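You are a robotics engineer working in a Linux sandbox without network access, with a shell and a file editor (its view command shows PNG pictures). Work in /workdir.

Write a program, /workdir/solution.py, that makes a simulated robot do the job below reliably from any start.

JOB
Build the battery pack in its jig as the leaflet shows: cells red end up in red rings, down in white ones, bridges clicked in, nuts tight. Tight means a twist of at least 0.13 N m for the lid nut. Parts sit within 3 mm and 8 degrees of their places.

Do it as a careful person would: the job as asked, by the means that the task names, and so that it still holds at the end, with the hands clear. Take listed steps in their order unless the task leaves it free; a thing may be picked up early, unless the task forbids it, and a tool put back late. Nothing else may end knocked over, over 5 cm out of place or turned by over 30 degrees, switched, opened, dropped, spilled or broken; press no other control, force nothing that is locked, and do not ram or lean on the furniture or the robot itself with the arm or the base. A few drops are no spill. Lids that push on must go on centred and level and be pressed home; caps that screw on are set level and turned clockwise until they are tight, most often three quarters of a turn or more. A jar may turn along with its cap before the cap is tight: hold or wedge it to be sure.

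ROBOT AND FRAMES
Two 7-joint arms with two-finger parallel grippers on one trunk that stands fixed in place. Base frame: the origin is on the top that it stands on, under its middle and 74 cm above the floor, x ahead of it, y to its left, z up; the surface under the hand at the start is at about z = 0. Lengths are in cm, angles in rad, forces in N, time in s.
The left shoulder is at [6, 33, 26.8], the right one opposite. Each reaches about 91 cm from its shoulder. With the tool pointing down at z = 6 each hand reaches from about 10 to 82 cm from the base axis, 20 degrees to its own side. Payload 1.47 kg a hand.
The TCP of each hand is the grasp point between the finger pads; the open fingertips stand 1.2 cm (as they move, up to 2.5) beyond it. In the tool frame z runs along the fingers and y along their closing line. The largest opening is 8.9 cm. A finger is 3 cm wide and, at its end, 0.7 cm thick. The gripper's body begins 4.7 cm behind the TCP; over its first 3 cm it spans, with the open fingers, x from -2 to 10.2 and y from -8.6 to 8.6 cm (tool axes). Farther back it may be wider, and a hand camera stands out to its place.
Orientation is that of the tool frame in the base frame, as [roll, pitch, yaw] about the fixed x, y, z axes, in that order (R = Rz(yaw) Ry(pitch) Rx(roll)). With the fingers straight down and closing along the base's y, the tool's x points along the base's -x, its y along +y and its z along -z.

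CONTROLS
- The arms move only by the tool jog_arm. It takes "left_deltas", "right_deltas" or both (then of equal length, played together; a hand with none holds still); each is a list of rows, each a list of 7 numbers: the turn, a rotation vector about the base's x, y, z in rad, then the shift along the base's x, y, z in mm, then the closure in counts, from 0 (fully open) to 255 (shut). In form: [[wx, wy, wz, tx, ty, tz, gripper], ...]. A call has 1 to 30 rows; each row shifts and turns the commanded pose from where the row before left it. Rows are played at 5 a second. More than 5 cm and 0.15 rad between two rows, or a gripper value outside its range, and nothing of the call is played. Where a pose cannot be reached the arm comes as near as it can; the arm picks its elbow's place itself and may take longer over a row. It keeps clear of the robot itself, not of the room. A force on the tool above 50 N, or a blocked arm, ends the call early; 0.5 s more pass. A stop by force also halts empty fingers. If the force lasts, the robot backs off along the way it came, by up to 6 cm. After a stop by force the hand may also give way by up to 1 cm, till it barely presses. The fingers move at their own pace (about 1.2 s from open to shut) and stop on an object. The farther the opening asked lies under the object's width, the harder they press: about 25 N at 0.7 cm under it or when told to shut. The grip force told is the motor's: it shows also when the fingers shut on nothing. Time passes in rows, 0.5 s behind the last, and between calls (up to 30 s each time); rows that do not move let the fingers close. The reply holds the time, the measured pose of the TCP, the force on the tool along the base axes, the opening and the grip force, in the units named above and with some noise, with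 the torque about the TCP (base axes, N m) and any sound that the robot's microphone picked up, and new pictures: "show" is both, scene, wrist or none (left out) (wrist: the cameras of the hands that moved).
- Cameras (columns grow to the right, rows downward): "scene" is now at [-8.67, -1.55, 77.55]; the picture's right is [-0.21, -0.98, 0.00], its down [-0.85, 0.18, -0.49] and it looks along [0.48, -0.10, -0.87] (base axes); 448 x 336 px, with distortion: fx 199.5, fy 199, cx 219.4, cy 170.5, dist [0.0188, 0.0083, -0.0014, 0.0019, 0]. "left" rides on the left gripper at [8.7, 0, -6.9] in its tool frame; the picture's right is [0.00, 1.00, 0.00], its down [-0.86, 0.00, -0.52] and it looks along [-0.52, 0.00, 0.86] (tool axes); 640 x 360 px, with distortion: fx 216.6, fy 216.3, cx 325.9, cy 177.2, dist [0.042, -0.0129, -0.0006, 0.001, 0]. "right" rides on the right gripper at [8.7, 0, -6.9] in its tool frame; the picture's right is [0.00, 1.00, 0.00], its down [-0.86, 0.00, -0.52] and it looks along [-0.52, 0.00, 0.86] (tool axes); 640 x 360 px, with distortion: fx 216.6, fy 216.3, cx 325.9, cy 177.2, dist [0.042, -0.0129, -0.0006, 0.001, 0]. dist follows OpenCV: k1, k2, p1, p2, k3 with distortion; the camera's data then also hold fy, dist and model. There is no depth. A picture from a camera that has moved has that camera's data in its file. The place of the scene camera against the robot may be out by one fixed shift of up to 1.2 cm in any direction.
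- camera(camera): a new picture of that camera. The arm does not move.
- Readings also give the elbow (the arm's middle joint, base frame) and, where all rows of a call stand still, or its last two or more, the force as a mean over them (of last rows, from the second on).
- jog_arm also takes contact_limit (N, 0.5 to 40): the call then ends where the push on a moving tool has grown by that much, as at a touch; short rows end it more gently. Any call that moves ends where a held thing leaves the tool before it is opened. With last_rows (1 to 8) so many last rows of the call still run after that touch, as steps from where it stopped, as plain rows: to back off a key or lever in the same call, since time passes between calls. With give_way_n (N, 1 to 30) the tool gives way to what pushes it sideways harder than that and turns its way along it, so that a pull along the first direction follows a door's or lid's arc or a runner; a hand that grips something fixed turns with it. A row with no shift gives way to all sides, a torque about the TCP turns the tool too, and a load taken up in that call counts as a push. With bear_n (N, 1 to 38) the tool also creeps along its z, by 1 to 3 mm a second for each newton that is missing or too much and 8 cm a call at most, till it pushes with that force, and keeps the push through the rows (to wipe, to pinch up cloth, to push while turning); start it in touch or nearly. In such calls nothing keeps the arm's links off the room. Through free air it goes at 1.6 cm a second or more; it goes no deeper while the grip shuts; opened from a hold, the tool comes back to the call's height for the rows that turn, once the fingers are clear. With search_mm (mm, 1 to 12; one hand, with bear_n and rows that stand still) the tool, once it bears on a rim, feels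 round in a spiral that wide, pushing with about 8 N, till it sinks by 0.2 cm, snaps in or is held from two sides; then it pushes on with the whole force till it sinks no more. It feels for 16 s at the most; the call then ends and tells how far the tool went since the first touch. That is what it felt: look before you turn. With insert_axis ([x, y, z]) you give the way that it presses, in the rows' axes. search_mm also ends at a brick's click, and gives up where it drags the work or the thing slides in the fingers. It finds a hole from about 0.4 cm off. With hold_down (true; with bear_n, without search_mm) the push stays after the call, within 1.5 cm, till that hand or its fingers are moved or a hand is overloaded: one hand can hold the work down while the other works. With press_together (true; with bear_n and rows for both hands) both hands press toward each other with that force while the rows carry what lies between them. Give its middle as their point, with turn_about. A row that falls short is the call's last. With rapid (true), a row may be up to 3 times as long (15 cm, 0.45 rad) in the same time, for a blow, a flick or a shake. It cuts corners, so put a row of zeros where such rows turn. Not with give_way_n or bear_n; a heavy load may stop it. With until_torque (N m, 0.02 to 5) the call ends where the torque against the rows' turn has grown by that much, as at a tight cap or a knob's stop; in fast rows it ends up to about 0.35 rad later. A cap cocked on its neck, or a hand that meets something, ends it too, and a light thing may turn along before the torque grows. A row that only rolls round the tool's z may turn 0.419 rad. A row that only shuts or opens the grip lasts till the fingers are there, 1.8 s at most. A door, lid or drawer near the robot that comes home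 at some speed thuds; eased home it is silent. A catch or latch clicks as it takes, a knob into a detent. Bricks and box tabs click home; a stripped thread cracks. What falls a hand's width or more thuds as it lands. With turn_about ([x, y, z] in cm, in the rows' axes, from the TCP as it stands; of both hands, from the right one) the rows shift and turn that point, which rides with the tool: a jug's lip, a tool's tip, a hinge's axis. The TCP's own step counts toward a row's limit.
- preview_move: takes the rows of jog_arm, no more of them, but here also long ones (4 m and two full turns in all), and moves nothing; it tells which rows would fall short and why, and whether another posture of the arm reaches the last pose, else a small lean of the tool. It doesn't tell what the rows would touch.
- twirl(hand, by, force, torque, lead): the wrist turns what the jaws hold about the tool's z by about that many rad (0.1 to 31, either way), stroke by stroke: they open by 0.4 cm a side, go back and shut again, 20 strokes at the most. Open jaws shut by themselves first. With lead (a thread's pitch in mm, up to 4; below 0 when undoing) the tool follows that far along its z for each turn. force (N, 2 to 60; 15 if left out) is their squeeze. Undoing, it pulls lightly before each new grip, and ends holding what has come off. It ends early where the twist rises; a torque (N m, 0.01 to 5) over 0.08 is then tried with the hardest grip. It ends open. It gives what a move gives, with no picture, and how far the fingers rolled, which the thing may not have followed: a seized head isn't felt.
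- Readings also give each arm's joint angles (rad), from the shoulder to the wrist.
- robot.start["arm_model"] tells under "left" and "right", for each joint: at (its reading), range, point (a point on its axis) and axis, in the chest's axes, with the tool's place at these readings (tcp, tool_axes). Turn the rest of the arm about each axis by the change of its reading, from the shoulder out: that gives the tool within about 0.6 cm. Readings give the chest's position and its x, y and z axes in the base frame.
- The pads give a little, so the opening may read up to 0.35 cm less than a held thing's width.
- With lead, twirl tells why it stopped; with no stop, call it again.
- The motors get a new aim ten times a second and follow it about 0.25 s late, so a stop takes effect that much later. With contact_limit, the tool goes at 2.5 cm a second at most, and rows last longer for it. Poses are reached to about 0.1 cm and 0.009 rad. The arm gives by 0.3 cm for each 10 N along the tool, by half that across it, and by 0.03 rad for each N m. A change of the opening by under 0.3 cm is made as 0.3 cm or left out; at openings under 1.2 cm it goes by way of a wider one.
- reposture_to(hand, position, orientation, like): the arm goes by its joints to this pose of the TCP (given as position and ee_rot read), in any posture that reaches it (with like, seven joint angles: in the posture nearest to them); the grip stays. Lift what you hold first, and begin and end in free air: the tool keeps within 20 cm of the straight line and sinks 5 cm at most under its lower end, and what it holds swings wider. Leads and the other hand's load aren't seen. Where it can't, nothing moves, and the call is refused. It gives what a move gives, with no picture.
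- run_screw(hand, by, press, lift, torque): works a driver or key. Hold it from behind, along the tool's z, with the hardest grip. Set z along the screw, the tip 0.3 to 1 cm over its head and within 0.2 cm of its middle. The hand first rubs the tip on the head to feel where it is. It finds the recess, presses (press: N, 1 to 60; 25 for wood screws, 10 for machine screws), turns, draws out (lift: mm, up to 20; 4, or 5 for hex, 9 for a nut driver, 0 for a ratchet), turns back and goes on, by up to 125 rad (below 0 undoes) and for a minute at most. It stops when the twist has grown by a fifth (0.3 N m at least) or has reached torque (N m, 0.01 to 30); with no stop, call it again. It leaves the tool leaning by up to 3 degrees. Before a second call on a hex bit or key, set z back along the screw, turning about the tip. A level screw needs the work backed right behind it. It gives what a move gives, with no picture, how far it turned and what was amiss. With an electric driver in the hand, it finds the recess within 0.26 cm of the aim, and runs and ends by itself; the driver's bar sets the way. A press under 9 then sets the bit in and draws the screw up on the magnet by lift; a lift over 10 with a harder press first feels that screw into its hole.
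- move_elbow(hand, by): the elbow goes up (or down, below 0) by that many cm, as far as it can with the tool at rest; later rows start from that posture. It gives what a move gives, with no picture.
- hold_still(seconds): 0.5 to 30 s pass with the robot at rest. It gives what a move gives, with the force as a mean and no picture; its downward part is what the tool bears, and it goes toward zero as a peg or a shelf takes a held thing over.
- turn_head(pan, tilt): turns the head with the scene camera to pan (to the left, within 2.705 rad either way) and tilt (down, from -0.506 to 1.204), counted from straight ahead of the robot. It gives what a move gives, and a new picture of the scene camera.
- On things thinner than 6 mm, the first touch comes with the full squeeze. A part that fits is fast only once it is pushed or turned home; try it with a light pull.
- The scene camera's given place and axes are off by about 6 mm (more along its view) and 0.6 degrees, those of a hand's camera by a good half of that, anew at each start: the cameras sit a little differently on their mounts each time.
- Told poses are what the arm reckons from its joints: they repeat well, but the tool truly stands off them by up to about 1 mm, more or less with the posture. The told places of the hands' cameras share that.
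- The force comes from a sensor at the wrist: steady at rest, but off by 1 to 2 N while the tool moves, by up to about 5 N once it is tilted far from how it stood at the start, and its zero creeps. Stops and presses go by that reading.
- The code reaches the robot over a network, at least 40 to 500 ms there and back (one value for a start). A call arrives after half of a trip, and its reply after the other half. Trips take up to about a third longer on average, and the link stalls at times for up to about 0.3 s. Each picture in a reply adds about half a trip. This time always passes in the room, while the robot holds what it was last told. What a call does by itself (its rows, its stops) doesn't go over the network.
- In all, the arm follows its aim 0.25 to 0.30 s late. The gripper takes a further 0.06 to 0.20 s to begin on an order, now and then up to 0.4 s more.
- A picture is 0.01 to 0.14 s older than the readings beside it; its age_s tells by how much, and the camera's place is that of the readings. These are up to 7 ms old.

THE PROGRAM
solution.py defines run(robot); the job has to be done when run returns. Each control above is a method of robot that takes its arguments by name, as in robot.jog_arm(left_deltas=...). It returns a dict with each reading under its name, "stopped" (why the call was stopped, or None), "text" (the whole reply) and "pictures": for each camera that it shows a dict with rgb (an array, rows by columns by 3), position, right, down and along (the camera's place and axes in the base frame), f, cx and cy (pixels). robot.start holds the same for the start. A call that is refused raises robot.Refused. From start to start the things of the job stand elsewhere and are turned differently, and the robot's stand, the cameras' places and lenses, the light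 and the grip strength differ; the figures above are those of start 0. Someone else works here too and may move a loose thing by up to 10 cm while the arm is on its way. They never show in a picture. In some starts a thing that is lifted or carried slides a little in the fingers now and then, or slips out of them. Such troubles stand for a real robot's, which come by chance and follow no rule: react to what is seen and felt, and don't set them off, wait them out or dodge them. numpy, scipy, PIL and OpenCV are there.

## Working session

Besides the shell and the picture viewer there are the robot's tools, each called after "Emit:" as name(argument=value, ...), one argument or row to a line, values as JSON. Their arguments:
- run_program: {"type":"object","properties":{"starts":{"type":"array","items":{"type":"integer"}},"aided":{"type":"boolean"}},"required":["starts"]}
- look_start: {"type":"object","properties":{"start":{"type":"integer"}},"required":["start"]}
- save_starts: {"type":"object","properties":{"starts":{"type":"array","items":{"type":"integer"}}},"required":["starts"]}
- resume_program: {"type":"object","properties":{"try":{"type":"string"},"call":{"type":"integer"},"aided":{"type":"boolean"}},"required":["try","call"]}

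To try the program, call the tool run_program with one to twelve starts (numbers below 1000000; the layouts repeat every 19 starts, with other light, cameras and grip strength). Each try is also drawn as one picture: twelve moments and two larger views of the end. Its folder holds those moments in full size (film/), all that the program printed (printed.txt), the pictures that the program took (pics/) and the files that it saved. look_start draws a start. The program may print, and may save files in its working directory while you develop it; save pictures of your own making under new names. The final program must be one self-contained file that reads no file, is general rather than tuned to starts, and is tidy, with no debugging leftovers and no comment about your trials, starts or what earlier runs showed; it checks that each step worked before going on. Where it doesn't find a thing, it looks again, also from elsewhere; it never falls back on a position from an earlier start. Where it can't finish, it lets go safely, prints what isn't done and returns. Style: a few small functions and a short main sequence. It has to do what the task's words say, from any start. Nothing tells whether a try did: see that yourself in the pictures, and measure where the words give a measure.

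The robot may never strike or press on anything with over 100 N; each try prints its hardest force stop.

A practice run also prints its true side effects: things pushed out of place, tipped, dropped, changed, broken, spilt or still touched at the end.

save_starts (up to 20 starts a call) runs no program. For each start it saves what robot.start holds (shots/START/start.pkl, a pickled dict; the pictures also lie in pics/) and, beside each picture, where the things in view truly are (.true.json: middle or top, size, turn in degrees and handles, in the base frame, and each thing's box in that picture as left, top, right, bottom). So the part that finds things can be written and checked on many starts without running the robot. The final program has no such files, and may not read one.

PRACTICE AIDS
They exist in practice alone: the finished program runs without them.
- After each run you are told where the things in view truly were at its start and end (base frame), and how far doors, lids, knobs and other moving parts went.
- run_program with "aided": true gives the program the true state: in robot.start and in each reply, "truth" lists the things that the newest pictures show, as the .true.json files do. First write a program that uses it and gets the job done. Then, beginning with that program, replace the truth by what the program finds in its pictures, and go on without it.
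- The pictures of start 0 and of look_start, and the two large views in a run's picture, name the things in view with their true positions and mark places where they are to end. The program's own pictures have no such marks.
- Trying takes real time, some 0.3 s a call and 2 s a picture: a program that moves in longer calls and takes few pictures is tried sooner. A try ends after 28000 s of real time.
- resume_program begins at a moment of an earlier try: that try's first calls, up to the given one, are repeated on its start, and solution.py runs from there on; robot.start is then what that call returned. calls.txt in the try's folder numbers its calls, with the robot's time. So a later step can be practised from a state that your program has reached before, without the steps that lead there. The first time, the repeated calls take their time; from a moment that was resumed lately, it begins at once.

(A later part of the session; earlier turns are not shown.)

```bash
cd /workdir && ls && wc -l src/*.py
```

```text
__pycache__
build.sh
ed.py
kin.py
lg.sh
lib.py
m4.pkl
mos.py
mounts.pkl
off.py
pics
runs
sh.sh
shots
sim.py
solution.py
src
st.py
st2.py
start0
t1.py
t10.py
t11.py
t12.py
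t13.py
t14.py
t15.py
t16.py
t17.py
t18.py
t19.py
t2.py
t20.py
t21.py
t22.py
t23.py
t24.py
t25.py
t26.py
t27.py
t28.py
t29.py
t3.py
t30.py
t31.py
t32.py
t4.py
t5.py
t6.py
t7.py
t8.py
t9.py
truth_all.txt
tw.py
v
xlib.py
xp.py
  205 src/10_geometry.py
   61 src/20_things.py
   67 src/25_kinds.py
  231 src/30_vision.py
  191 src/40_arms.py
  169 src/50_bench.py
  190 src/60_finding.py
  113 src/70_planning.py
  154 src/80_handling.py
  253 src/90_building.py
   73 src/dev.py
   43 src/exp_nut.py
 1750 total
```

```bash
cd /workdir && cat src/10_geometry.py src/20_things.py src/25_kinds.py src/40_arms.py
```

```text
"""Builds the battery pack: cells, upper holder, bridges, board, lid and nuts.

Lengths are in cm, angles in rad, forces in N. A pose is a 4 x 4 matrix.
"""
import collections
import contextlib
import functools
import itertools

import cv2
import numpy as np
from scipy.spatial import cKDTree
from scipy.spatial.transform import Rotation

# ---------------------------------------------------------------- geometry

X, Y, Z = np.eye(3)
DOWN = np.diag([-1.0, 1.0, -1.0])


def rot(vector):
    return cv2.Rodrigues(np.asarray(vector, float))[0]


def rotvec(matrix):
    return Rotation.from_matrix(matrix).as_rotvec()


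def pose(turn=np.eye(3), place=(0, 0, 0)):
    result = np.eye(4)
    result[:3, :3], result[:3, 3] = turn, place
    return result


def shift(vector):
    return pose(place=vector)


def inv(frame):
    return pose(frame[:3, :3].T, -frame[:3, :3].T @ frame[:3, 3])


def apply(frame, points):
    return np.asarray(points, float) @ frame[:3, :3].T + frame[:3, 3]


def spin(yaw):
    return pose(rot(Z * yaw))


def raised(frame, height):
    return shift(Z * height) @ frame


def offset(a, b):
    """How far two poses lie apart, and by what angle."""
    return norm((a - b)[:3, 3]), norm(rotvec(a[:3, :3] @ b[:3, :3].T))


def near(a, b, distance, turn):
    return bool(np.less(offset(a, b), (distance, turn)).all())


def nudged(frame, step, pivot):
    """The frame turned by step[3:] about the pivot and shifted by step[:3]."""
    turn = rot(step[3:])
    return pose(turn, pivot - turn @ pivot + step[:3]) @ frame


def dot(a, b):
    return np.einsum("...i,...i", a, b)


def norm(vectors):
    return np.sqrt(dot(vectors, vectors))


def unit(vectors):
    return vectors / np.maximum(norm(vectors), 1e-9)[..., None]


def angle(a, b):
    return float(np.arccos(np.clip(unit(a) @ unit(b), -1, 1)))


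def heading(vector):
    return float(np.arctan2(vector[1], vector[0]))


def circle(count):
    angles = np.arange(count) * 2 * np.pi / count
    return np.c_[np.cos(angles), np.sin(angles), np.zeros(count)]


def block(colour, half_x, half_y, low, high, x=0.0, y=0.0, corner=0.0):
    return colour, x, y, half_x, half_y, corner, low, high


def disc(colour, radius, low, high, x=0.0, y=0.0):
    return block(colour, radius, radius, low, high, x, y, radius)


def beyond_outline(x, y, half_x, half_y, corner):
    """How far points lie outside a rounded rectangle round the origin."""
    x, y = abs(x) - half_x + corner, abs(y) - half_y + corner
    return np.hypot(np.maximum(x, 0), np.maximum(y, 0)) + np.minimum(np.maximum(x, y), 0) - corner


def outline(x, y, half_x, half_y, corner, spacing):
    """Points round a rounded rectangle, and the tangents there."""
    inner = np.array([half_x - corner, half_y - corner, 0])
    count = 4 * max(3 if inner.max() < 0.01 else 1, round(corner * np.pi / 2 / spacing))
    normals = circle(count) @ rot(Z * np.pi / count).T
    points = [np.sign(normals) * inner + corner * normals] if corner else []
    tangents = [np.cross(Z, normals)] if corner else []
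    for normal in np.round(circle(4)):
        along = np.cross(Z, normal)
        half = abs(along @ inner)
        steps = max(0, round(2 * half / spacing))
        stops = ((np.arange(steps) + 0.5) / max(steps, 1) * 2 - 1) * half
        points.append(normal * (abs(normal @ inner) + corner) + np.outer(stops, along))
        tangents.append(np.tile(along, (steps, 1)))
    return np.vstack(points) + [x, y, 0], np.vstack(tangents)


class Shape:
    """A body made of upright prisms, each of one colour."""

    FACES = np.vstack([circle(16), Z, -Z])

    def __init__(self, *solids, spacing=0.25, ground="unknown"):
        self.solids, self.spacing = solids, spacing
        self.colours = np.array([solid[0] for solid in solids] + [ground])
        self.dims = np.array([solid[1:] for solid in solids], float)
        x, y, half_x, half_y, corner, low, high = self.dims.T
        self.middles = np.c_[x, y, (low + high) / 2]
        self.halves = np.c_[half_x, half_y, (high - low) / 2]
        self.offsets = self.middles @ self.FACES.T + self.halves @ abs(self.FACES).T
        self.offsets -= np.outer(corner, abs(self.FACES).sum(1) - 1)
        self.low = (self.middles - self.halves).min(0)
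        self.high = (self.middles + self.halves).max(0)
        self.middle = (self.low + self.high) / 2
        self.corners = np.vstack([self.middles + self.halves * signs for signs in itertools.product((-1, 1), repeat=3)])
        self.radius = norm(self.high - self.middle)
        self.outlines = [outline(*dims[:5], spacing * max(1, dims[2] / 12)) for dims in self.dims]

    def cast(self, eye, rays):
        """Distance, solid and face where each ray first meets the body, from 2 cm on (inf, -1 for a miss)."""
        sight = self.middles - eye
        ray, solid = np.nonzero(dot(sight, sight) - (rays @ sight.T) ** 2 < dot(self.halves, self.halves))
        slope = (rays @ self.FACES.T + 1e-9).astype("f4")[ray]
        reach = (self.offsets - self.FACES @ eye).astype("f4")[solid] / slope
        entries = np.where(slope < 0, reach, -np.inf)
        entry = entries.max(1)
        hits = np.flatnonzero((entry > 2) & (entry < np.where(slope > 0, reach, np.inf).min(1)))
        hits = hits[np.argsort(-entry[hits], kind="stable")]
        distances, (solids, faces) = np.full(len(rays), np.inf), np.full((2, len(rays)), -1)
        distances[ray[hits]], solids[ray[hits]], faces[ray[hits]] = entry[hits], solid[hits], entries[hits].argmax(1)
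        return distances, solids, faces

    def rims(self, eye):
        """Points, tangents and solids of the lines that each solid turns to the eye."""
        found = []
        for index, (dims, (points, tangents)) in enumerate(zip(self.dims, self.outlines)):
            low, high = dims[5:]
            facing = dot(tangents[:, 1::-1] * [1, -1], (eye - points)[:, :2]) > 0
            levels = [(high, facing | (eye[2] > high)), (low, facing | (eye[2] < low))][:1 + (high - low > 0.03)]
            lines = [(points[seen] + Z * level, tangents[seen]) for level, seen in levels]
            heights = np.arange(low + self.spacing / 2, high, self.spacing)
            if len(heights) and facing.any():
                around = np.sign(RIM) * (self.halves[index] - dims[4]) + dims[4] * RIM + [*dims[:2], 0]
                sight = around[:, 0] - eye[0] + 1j * (around[:, 1] - eye[1])
                bearing = np.angle(sight * np.conj(sight.mean()))
                for point in around[[bearing.argmin(), bearing.argmax()]]:
                    lines.append((point + np.outer(heights, Z), np.tile(Z, (len(heights), 1))))
            found += [(points, tangents, np.full(len(points), index)) for points, tangents in lines]
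        return [np.concatenate(column) for column in zip(*found)]

    def distance(self, points):
        """How far the nearest of the points stays from the body; below zero if it is inside."""
        x, y, z = points.T.astype("f4")[:, None] - self.middles.T.astype("f4")[..., None]
        half_x, half_y, half_z, corner = np.c_[self.halves, self.dims[:, 4]].T.astype("f4")[..., None]
        return float(np.maximum(beyond_outline(x, y, half_x, half_y, corner), abs(z) - half_z).min(initial=9.0))

    def placed(self, frame):
        """The solids as they stand at a pose that is square to the axes."""
        middles, halves = apply(frame, self.middles), self.halves @ abs(frame[:3, :3]).T
        corners = self.dims[:, 4] * abs(frame[2, 2])
        return [block(colour, half_x, half_y, z - half_z, z + half_z, x, y, corner) for colour, corner, (x, y, z),
                (half_x, half_y, half_z) in zip(self.colours, corners, middles, halves)]

    @functools.cache
    def skin(self, spacing):
        """Points spread over the body's surface."""
        found = []
        for x, y, half_x, half_y, corner, low, high in self.dims[self.halves[:, 2] > 0.015]:
            ring = outline(x, y, half_x, half_y, corner, spacing)[0]
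            found += [ring + Z * level for level in np.linspace(low, high, int((high - low) / spacing) + 2)]
            for scale in np.arange(0, 1, spacing / min(half_x, half_y)):
                found += [(ring - [x, y, 0]) * scale + [x, y, level] for level in (low, high)]
        points = np.vstack(found)
        return points[np.unique(np.round(points / spacing * 1.5), axis=0, return_index=True)[1]]


RIM = circle(96) @ rot(Z * np.pi / 96).T


# ---------------------------------------------------------------- the things of the job

COLOURS = dict(                  # of faces that look up, against the plate's grey
    orange=(1.57, 0.85, 0.39), blue=(0.46, 0.73, 1.17), brass=(1.3, 1.05, 0.55), teal=(0.48, 0.95, 0.91),
    red=(1.3, 0.54, 0.52), dark=(0.42, 0.41, 0.42), white=(1.46, 1.39, 1.3), yellow=(1.36, 1.1, 0.33),
    board=(0.29, 0.51, 0.75), rust=(0.8, 0.42, 0.24), mat=(0.62, 0.83, 1.07), plate=(1, 1, 1),
    steel=(np.nan,) * 3, unknown=(np.nan,) * 3)

PLATE = 0.8                      # top of the jig's plate
ROD_TOP, RING_TOP = 10.7, 1.68   # in the pack's frame: x along the pack, z up from the plate
ENDS = (-5.22, 5.22)
POCKETS = [(x, y) for y in (-1.75, 1.75) for x in (-2.6, 0.0, 2.6)]
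CUPS = [(x, y) for y in (-6.2, -0.7) for x in (-12.5, -17.0, -21.5)]


def lower_holder(ring_colours):
    rings = [(disc(colour, 1.26, 1.53, RING_TOP, *pocket), disc("dark", 0.96, RING_TOP, RING_TOP + 0.002, *pocket))
             for pocket, colour in zip(POCKETS, ring_colours)]
    return Shape(block("dark", 4.16, 3.03, 0, 1.53), block("dark", 6.24, 1.22, 0, 1.53),
                 *(disc("unknown", 0.2, 1.53, ROD_TOP, x) for x in ENDS), *itertools.chain(*rings))


PLATE_TOP = block("unknown", 29.93, 11.92, -0.01, 0, corner=0.8)
STANDS = [block("unknown", 0.4, 1.7, 0, 1.0, x, 0.8) for x in (13.2, 20.8)]
JIG = Shape(block("unknown", 6.65, 3.45, 0, 1.0), *(disc("unknown", 1.35, 0, 1.4, *cup) for cup in CUPS), *STANDS)
CELL = Shape(disc("teal", 0.9, 0, 5.35), disc("red", 0.9, 5.35, 6.43), disc("steel", 0.43, 6.43, 6.5),
             disc("steel", 0.8, -0.002, 0))
UPPER = Shape(block("dark", 4.1, 3.0, 0, 1.4), block("dark", 6.2, 1.2, 0, 1.4),
              *(disc("dark", 0.77, 1.4, 2.5, x) for x in ENDS),
              *(disc("unknown", 0.24, 2.5, 2.502, x) for x in ENDS),
              *(disc("unknown", 0.37, 1.4, 1.402, *pocket) for pocket in POCKETS),
              *(disc("unknown", 1.0, -0.002, 0, *pocket) for pocket in POCKETS))
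BRIDGE = Shape(block("orange", 2.48, 0.7, 0.58, 1.4, corner=0.2), block("rust", 2.48, 0.7, 0.578, 0.58, corner=0.2),
               *(disc("steel", 0.36, 0, 0.578, x) for x in (-1.75, 1.75)), spacing=0.2)
BOARD = Shape(block("board", 6.1, 2.0, 0, 0.18, corner=0.3), block("yellow", 1.0, 0.69, 0.18, 2.2, x=1.2, corner=0.15),
              *(disc("unknown", 0.25, z, z + 0.002, x) for x in ENDS for z in (-0.002, 0.18)))
LID = Shape(block("white", 6.33, 2.81, 0.15, 1.4, corner=0.6),
            block("yellow", 1.74, 1.26, 1.4, 1.402, x=-2.0), block("unknown", 1.1, 0.78, 1.4, 1.402, x=1.22, corner=0.2),
            *(disc("unknown", 0.25, 1.4, 1.402, x) for x in ENDS), *(disc("white", 0.6, 0, 0.15, x) for x in ENDS))
NUT = Shape(disc("blue", 1.08, 0.45, 1.29), disc("brass", 0.7, 0, 0.45), disc("unknown", 0.23, 1.29, 1.292), spacing=0.15)


def tip_reach(width):
    """How far the fingertips stand beyond the TCP at an opening."""
    return np.sqrt(5.5 ** 2 - (width / 2 - 0.85) ** 2) - 2.96


@functools.cache
def gripper(width):
    """The hand at an opening, in the tool frame."""
    tip, gap = tip_reach(width), width / 2
    fingers = [part for side in (-1, 1) for part in (
        block("dark", 1.5, 0.35, tip - 4.2, tip, y=side * (gap + 0.35)),
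        block("dark", 0.95, 0.62, tip - 4.6, tip - 1.0, y=side * (gap + 0.62)),
        block("dark", 1.4, 1.0, tip - 6.0, tip - 4.0, y=side * (gap + 1.1)),
        block("dark", 1.2, 2.2, -8.5, tip - 5.6, y=side * (gap * 0.7 + 3.6)))]
    return Shape(*fingers, block("white", 3.0, 5.5, -10, -4.7, corner=1), block("white", 4.2, 5.5, -28, -9, corner=3),
                 block("dark", 1.5, 2.0, -13.2, -8.3, x=-4.6), block("dark", 3.0, 1.5, -12, -7.5, x=5.5),
                 block("dark", 1.5, 2.6, -10, -5.5, x=8.8))


# ---------------------------------------------------------------- the sorts of parts, and how they can be held

UP, ROUND, OVER, ASIDE = np.eye(4), spin(np.pi), pose(rot(X * np.pi)), pose(rot(X * np.pi / 2))
SPINS = [spin(step * np.pi / 12) for step in range(24)]
SLIDES = (0, -0.9, 0.9)

Grasp = collections.namedtuple("Grasp", "cost frame width")


def pinches(width, centre, depths, steps, slides=SLIDES, yaws=(0,), cost=0.0, end=UP):
    """Grasps across a width of a part, leaning from its top by up to so many steps of 15 degrees."""
    tilts = np.arange(-steps, steps + 1) * np.pi / 12
    return [Grasp(cost + abs(tilt) + 2 * abs(slide) + 3 * (1 - depth / depths[0]),
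                  end @ shift(centre) @ spin(yaw) @ pose(DOWN @ rot(Y * tilt))
                  @ shift([slide, 0, depth - tip_reach(width)]), width)
            for yaw, tilt, slide, depth in itertools.product(yaws, tilts, slides, depths)]


def grounded(shape, frame):
    """The pose moved up or down until the shape just touches the level zero."""
    return raised(frame, -apply(frame, shape.skin(0.2))[:, 2].min())


class Kind:
    """A sort of part.

    keys: the colours that give it away; rests: the ways it can lie; turns: the turns that leave it the same;
    rim: how far above its seat it may catch.
    """

    def __init__(self, name, count, shape, keys, rests, turns, rim, grasps):
        self.name, self.count, self.shape, self.keys, self.rim = name, count, shape, keys, rim
        self.rests = [grounded(shape, rest) for rest in rests]
        self.turns = np.array(turns)
        self.grasps = sorted(grasps, key=lambda grasp: grasp.cost)


class Part:
    """A loose part and where it was last seen."""

    def __init__(self, kind, frame):
        self.kind, self.frame = kind, frame

    @property
    def middle(self):
        return apply(self.frame, self.kind.shape.middle)


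CELLS = Kind("cell", 6, CELL, ("teal", "red"), (UP, OVER, pose(rot(Y * np.pi / 2)), pose(rot(-Y * np.pi / 2))),
             SPINS, 1.3, [grasp for end in (UP, raised(OVER, 6.5))
                          for grasp in pinches(1.8, (0, 0, 5.2), (1.3, 0.5, -0.1), 6, end=end)])
UPPERS = Kind("upper holder", 1, UPPER, ("dark",), (UP,), (UP, ROUND), 4.8,
              pinches(6.05, (0, 0, 0.8), (0.55, 0.3), 2))
BRIDGES = Kind("bridge", 3, BRIDGE, ("orange",), (UP, OVER, ASIDE, inv(ASIDE)),
               (UP, ROUND), 0.5, pinches(1.4, (0, 0, 1), (0.32, 0.1), 12)
               + pinches(4.96, (0, 0, 1), (0.32, 0.1), 12, yaws=(np.pi / 2,), cost=2)
               + pinches(4.96, (0, 0, 0.4), (0.1,), 2, yaws=(np.pi / 2,), cost=6, end=raised(ASIDE, 1)))
BOARDS = Kind("board", 1, BOARD, ("board", "yellow"), (UP, ROUND), (UP,), 2.3,
              pinches(1.4, (1.2, 0, 1.4), (0.8, 0.4), 3, yaws=(0, np.pi))
              + pinches(2.0, (1.2, 0, 1.4), (0.8, 0.4), 3, yaws=(-np.pi / 2, np.pi / 2), cost=2))
LIDS = Kind("lid", 1, LID, ("white", "yellow"), (UP, ROUND), (UP,), 2.1,
            pinches(5.6, (0, 0, 0.8), (0.55, 0.3), 2, yaws=(0, np.pi)))
NUTS = Kind("nut", 2, NUT, ("blue",), (UP, OVER, ASIDE, inv(ASIDE)), SPINS, 0.7,
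            pinches(2.18, (0, 0, 0.87), (0.5, 0.25), 12))
KINDS = (UPPERS, LIDS, BOARDS, CELLS, BRIDGES, NUTS)


# ---------------------------------------------------------------- the arms

OPEN = 8.89
CRUISE = 13.5                    # what passes above this height clears all that stands on the table
MARGIN = 2.0                     # that the robot keeps between its arms
EYE, GAZE = np.array([8.7, 0, -6.9]), np.array([-0.24, 0, 0.97])    # the hand camera and its freest direction
MAST = np.array([[0, 0, 2, 5.5], [4, 0, 8, 4.5], *np.linspace([0, 0, 12, 2.5], [-16, 0, 75, 2.5], 12)])


class Trouble(Exception):
    """A step did not work."""


def gaps(balls, others):
    """The narrowest gap between two sets of balls, each ball as x, y, z and radius."""
    apart = norm(balls[..., :, None, :3] - others[..., None, :, :3])
    return (apart - balls[..., :, None, 3] - others[..., None, :, 3]).min((-1, -2))


class Chain:
    """An arm's kinematics, for many postures at once."""

    def __init__(self, model, chest):
        self.at, (self.lows, self.highs) = np.array(model["at"]), np.array(model["range"]).T
        self.points = points = apply(chest, model["point"])
        self.axes = axes = unit(np.array(model["axis"]) @ chest[:3, :3].T)
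        self.tool = chest @ pose(rot(rotvec(np.array(model["tool_axes"]).T)), model["tcp"])
        back = axes[4] * np.sign(axes[4] @ (points[3] - points[4]))
        hand = [((0, 0, -14), 5.5), ((0, -3, -7), 4), ((0, 3, -7), 4), ((8.8, 0, -7.5), 2.8), ((0, 0, 0), 2.5)]
        balls = [*((0, points[0] * [1, 1, share], 5.5) for share in (0.1, 0.35, 0.6)),
                 *((0, points[0] + side * axes[1], 5.3) for side in (-5.5, 0, 5.5)),
                 *((2, points[1] + share * (points[2] - points[1]), 6) for share in (0.4, 0.7, 1)),
                 *((3, points[3] + side * axes[3], 5.5) for side in (-4, 4)),
                 *((4, points[4] + length * back, 5.5) for length in (32, 24, 16, 8)),
                 (4, points[4], 6), (6, apply(self.tool, -22 * Z), 5),
                 *((6, apply(self.tool, centre), radius) for centre, radius in hand)]
        self.carriers, self.centres, self.radii = (np.array(column) for column in zip(*balls))

    def links(self, joints):
        """How each link has moved from the model's posture."""
        turns = ((joints - self.at)[..., None] * self.axes).reshape(-1, 3)
        links = np.tile(np.eye(4), (len(joints), 7, 1, 1))
        links[..., :3, :3] = Rotation.from_rotvec(turns).as_matrix().reshape(-1, 7, 3, 3)
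        links[..., :3, 3] = self.points - (links[..., :3, :3] @ self.points[..., None])[..., 0]
        for index in range(1, 7):
            links[:, index] = links[:, index - 1] @ links[:, index]
        return links

    def tools(self, joints):
        return self.links(joints)[:, 6] @ self.tool

    def balls(self, joints):
        """Balls that fill the arm, from its foot to its fingers."""
        links = self.links(joints)[:, self.carriers]
        centres = (links[..., :3, :3] @ self.centres[..., None])[..., 0] + links[..., :3, 3]
        return np.dstack([centres, np.tile(self.radii, (len(joints), 1))])

    def solve(self, goals, joints, rounds, easing=0.0):
        """Postures near the given ones that reach the goals, and which of them do."""
        for index in range(rounds):
            links = self.links(joints)
            tools, axes = links[:, 6] @ self.tool, (links[..., :3, :3] @ self.axes[..., None])[..., 0]
            points = (links[..., :3, :3] @ self.points[..., None])[..., 0] + links[..., :3, 3]
            miss = np.c_[(goals - tools)[:, :3, 3] / 50, rotvec(goals[:, :3, :3] @ tools[:, :3, :3].swapaxes(1, 2))]
            slopes = np.dstack([np.cross(axes, tools[:, None, :3, 3] - points) / 50, axes])
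            ease = -easing * (index < rounds - 3) * joints * [0, 0, 1, 0, 0.4, 0, 0]
            wanted = miss[..., None] - slopes.swapaxes(1, 2) @ ease[..., None]
            step = ease + (slopes @ np.linalg.solve(slopes.swapaxes(1, 2) @ slopes + 1e-4 * np.eye(6), wanted))[..., 0]
            joints = joints + step / np.maximum(abs(step).max(1, keepdims=True) / 0.4, 1)
        return joints, norm(miss) < 0.01

    def postures(self, goals):
        """Postures with the elbow up that reach the goals, and which of them do."""
        wrists = goals[:, :3, 3] - 25 * goals[:, :3, 2] - self.points[0]
        joints = np.tile([0, -0.1, 0, 2.2, 0, 1.0, 0], (len(goals), 1))
        joints[:, 0] = np.arctan2(wrists[:, 1], wrists[:, 0]) * self.axes[0, 2]
        left = self.tools(joints)[:, :3, :3].swapaxes(1, 2) @ goals[:, :3, :3]
        turn = np.arctan2(left[:, 1, 0] - left[:, 0, 1], left[:, 0, 0] + left[:, 1, 1])
        joints[:, 6] = turn * np.sign(self.axes[6] @ self.tool[:3, 2])
        joints, reached = self.solve(goals, joints, 16, easing=0.7)
        joints[:, 6] = (joints[:, 6] + np.pi) % (2 * np.pi) - np.pi
        return joints, reached

    def strain(self, joints, others):
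        """How awkward each posture is: inf where a joint is at its end or the arm would meet something."""
        balls = self.balls(joints)
        play = np.minimum(joints - self.lows, self.highs - joints)
        room = np.minimum.reduce([gaps(balls[:, 15:], balls[:, :8]), gaps(balls[:, 6:], others),
                                  (balls[:, 6:18, 2] - balls[:, 6:18, 3]).min(1) - 8])
        strain = 3 * np.exp(-play / 0.12).sum(1) + 3 * np.exp(-np.maximum(room, 0) / 1.5)
        elbow, wrist = balls[:, 9:11, :3].mean(1) - self.points[0], balls[:, 15, :3] - self.points[0]
        strain += ((elbow * unit(np.cross(Z, wrist))).sum(1) / 14) ** 2 + 0.2 * joints[:, 4] ** 2
        strain += 2 * np.maximum(0, -0.6 - joints[:, 1]) ** 2 + 3 * np.maximum(0, 0.7 - joints[:, 3])
        return np.where((play.min(1) > 0.07) & (room > 0), strain, np.inf)


class Arm:
    """One arm with its hand and camera. Both arms share the dict of the latest readings."""

    def __init__(self, robot, side, readings):
        self.robot, self.side, self.readings = robot, side, readings
        chest = pose(np.array(readings["chest axes"]).T, readings["chest position"])
        self.chain = Chain(readings["arm_model"][side], chest)
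        self.outward = np.sign(self.chain.points[0, 1])
        self.mount, self.grey = np.eye(4), None
        self.closure = 0
        self.other = None
        self.load = None         # the held part, with its pose in the tool frame
        self.source = None       # the pose from which that part was taken
        self.shunned = []        # tool poses at which something went wrong
        self.parked = False
        self.heard = ""

    def read(self, name):
        return np.array(self.readings[f"{self.side}_{name}"])

    @property
    def tool(self):
        return pose(Rotation.from_euler("xyz", self.read("ee_rot")).as_matrix(), self.read("position"))

    @property
    def joints(self):
        return self.read("joint angles")[None]

    @property
    def width(self):
        return float(self.read("gripper_width"))

    @property
    def hand(self):
        return gripper(round(self.width, 1))

    @property
    def held(self):
        """The pose of the part in the hand."""
        return self.tool @ self.load.frame

    @property
    def rest(self):
        """A posture out of the other arm's way."""
        swing = (1.0 if self.outward > 0 else -0.25) * self.chain.axes[0, 2]
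        return np.array([[swing, -0.3, 0, 1.85, 0, 1.6, np.clip(self.joints[0, 6], -2, 2)]])

    def hull(self):
        """Points on the hand and its load, in the tool frame."""
        load = [apply(self.load.frame, self.load.kind.shape.corners)] if self.load else []
        return np.vstack([gripper(OPEN).corners, gripper(1.0).corners, *load])

    def call(self, control, **arguments):
        try:
            reply = getattr(self.robot, control)(**arguments)
        except self.robot.Refused as refusal:
            raise Trouble(f"{control} was refused: {refusal}") from refusal
        self.readings.update({"pictures": {}, **reply})
        self.heard += "".join(line for line in reply["text"].splitlines() if line.startswith("heard"))
        self.parked = False
        return reply

    def play(self, steps, show="none", **options):
        """Plays steps of turn and shift. Tells why they were stopped, if they were."""
        rows = [[*map(float, step * np.repeat([1, 10], 3)), self.closure] for step in steps]
        while rows:
            deltas, rows = {f"{self.side}_deltas": rows[:30]}, rows[30:]
            stopped = self.call("jog_arm", **deltas, show="none" if rows else show, **options)["stopped"]
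            if stopped:
                return stopped
        return None

    def glide(self, *frames, pace=4.0, **options):
        """Moves the tool through poses in straight lines, by at most pace cm a row."""
        steps = []
        for last, frame in zip((self.tool, *frames), frames):
            step = np.r_[rotvec(frame[:3, :3] @ last[:3, :3].T), (frame - last)[:3, 3]]
            count = int(max(norm(step[:3]) / 0.145, norm(step[3:]) / pace)) + 1
            steps += [step / count] * count
        return self.play(steps + [np.zeros(6)], **options)

    def aim_width(self, width):
        """Sets the opening that the next rows ask for; 0 shuts the fingers."""
        self.closure = int(np.clip(round(253.3 * (1 - width / OPEN)), 0, 255)) if width else 255

    def set_width(self, width, **options):
        self.aim_width(width)
        return self.play([np.zeros(6)] * 2, **options)

    def reposture(self, frame, joints):
        turn = Rotation.from_matrix(frame[:3, :3]).as_euler("xyz")
        return self.call("reposture_to", hand=self.side, position=frame[:3, 3].tolist(), orientation=turn.tolist(),
                         like=joints.tolist())["stopped"]
```

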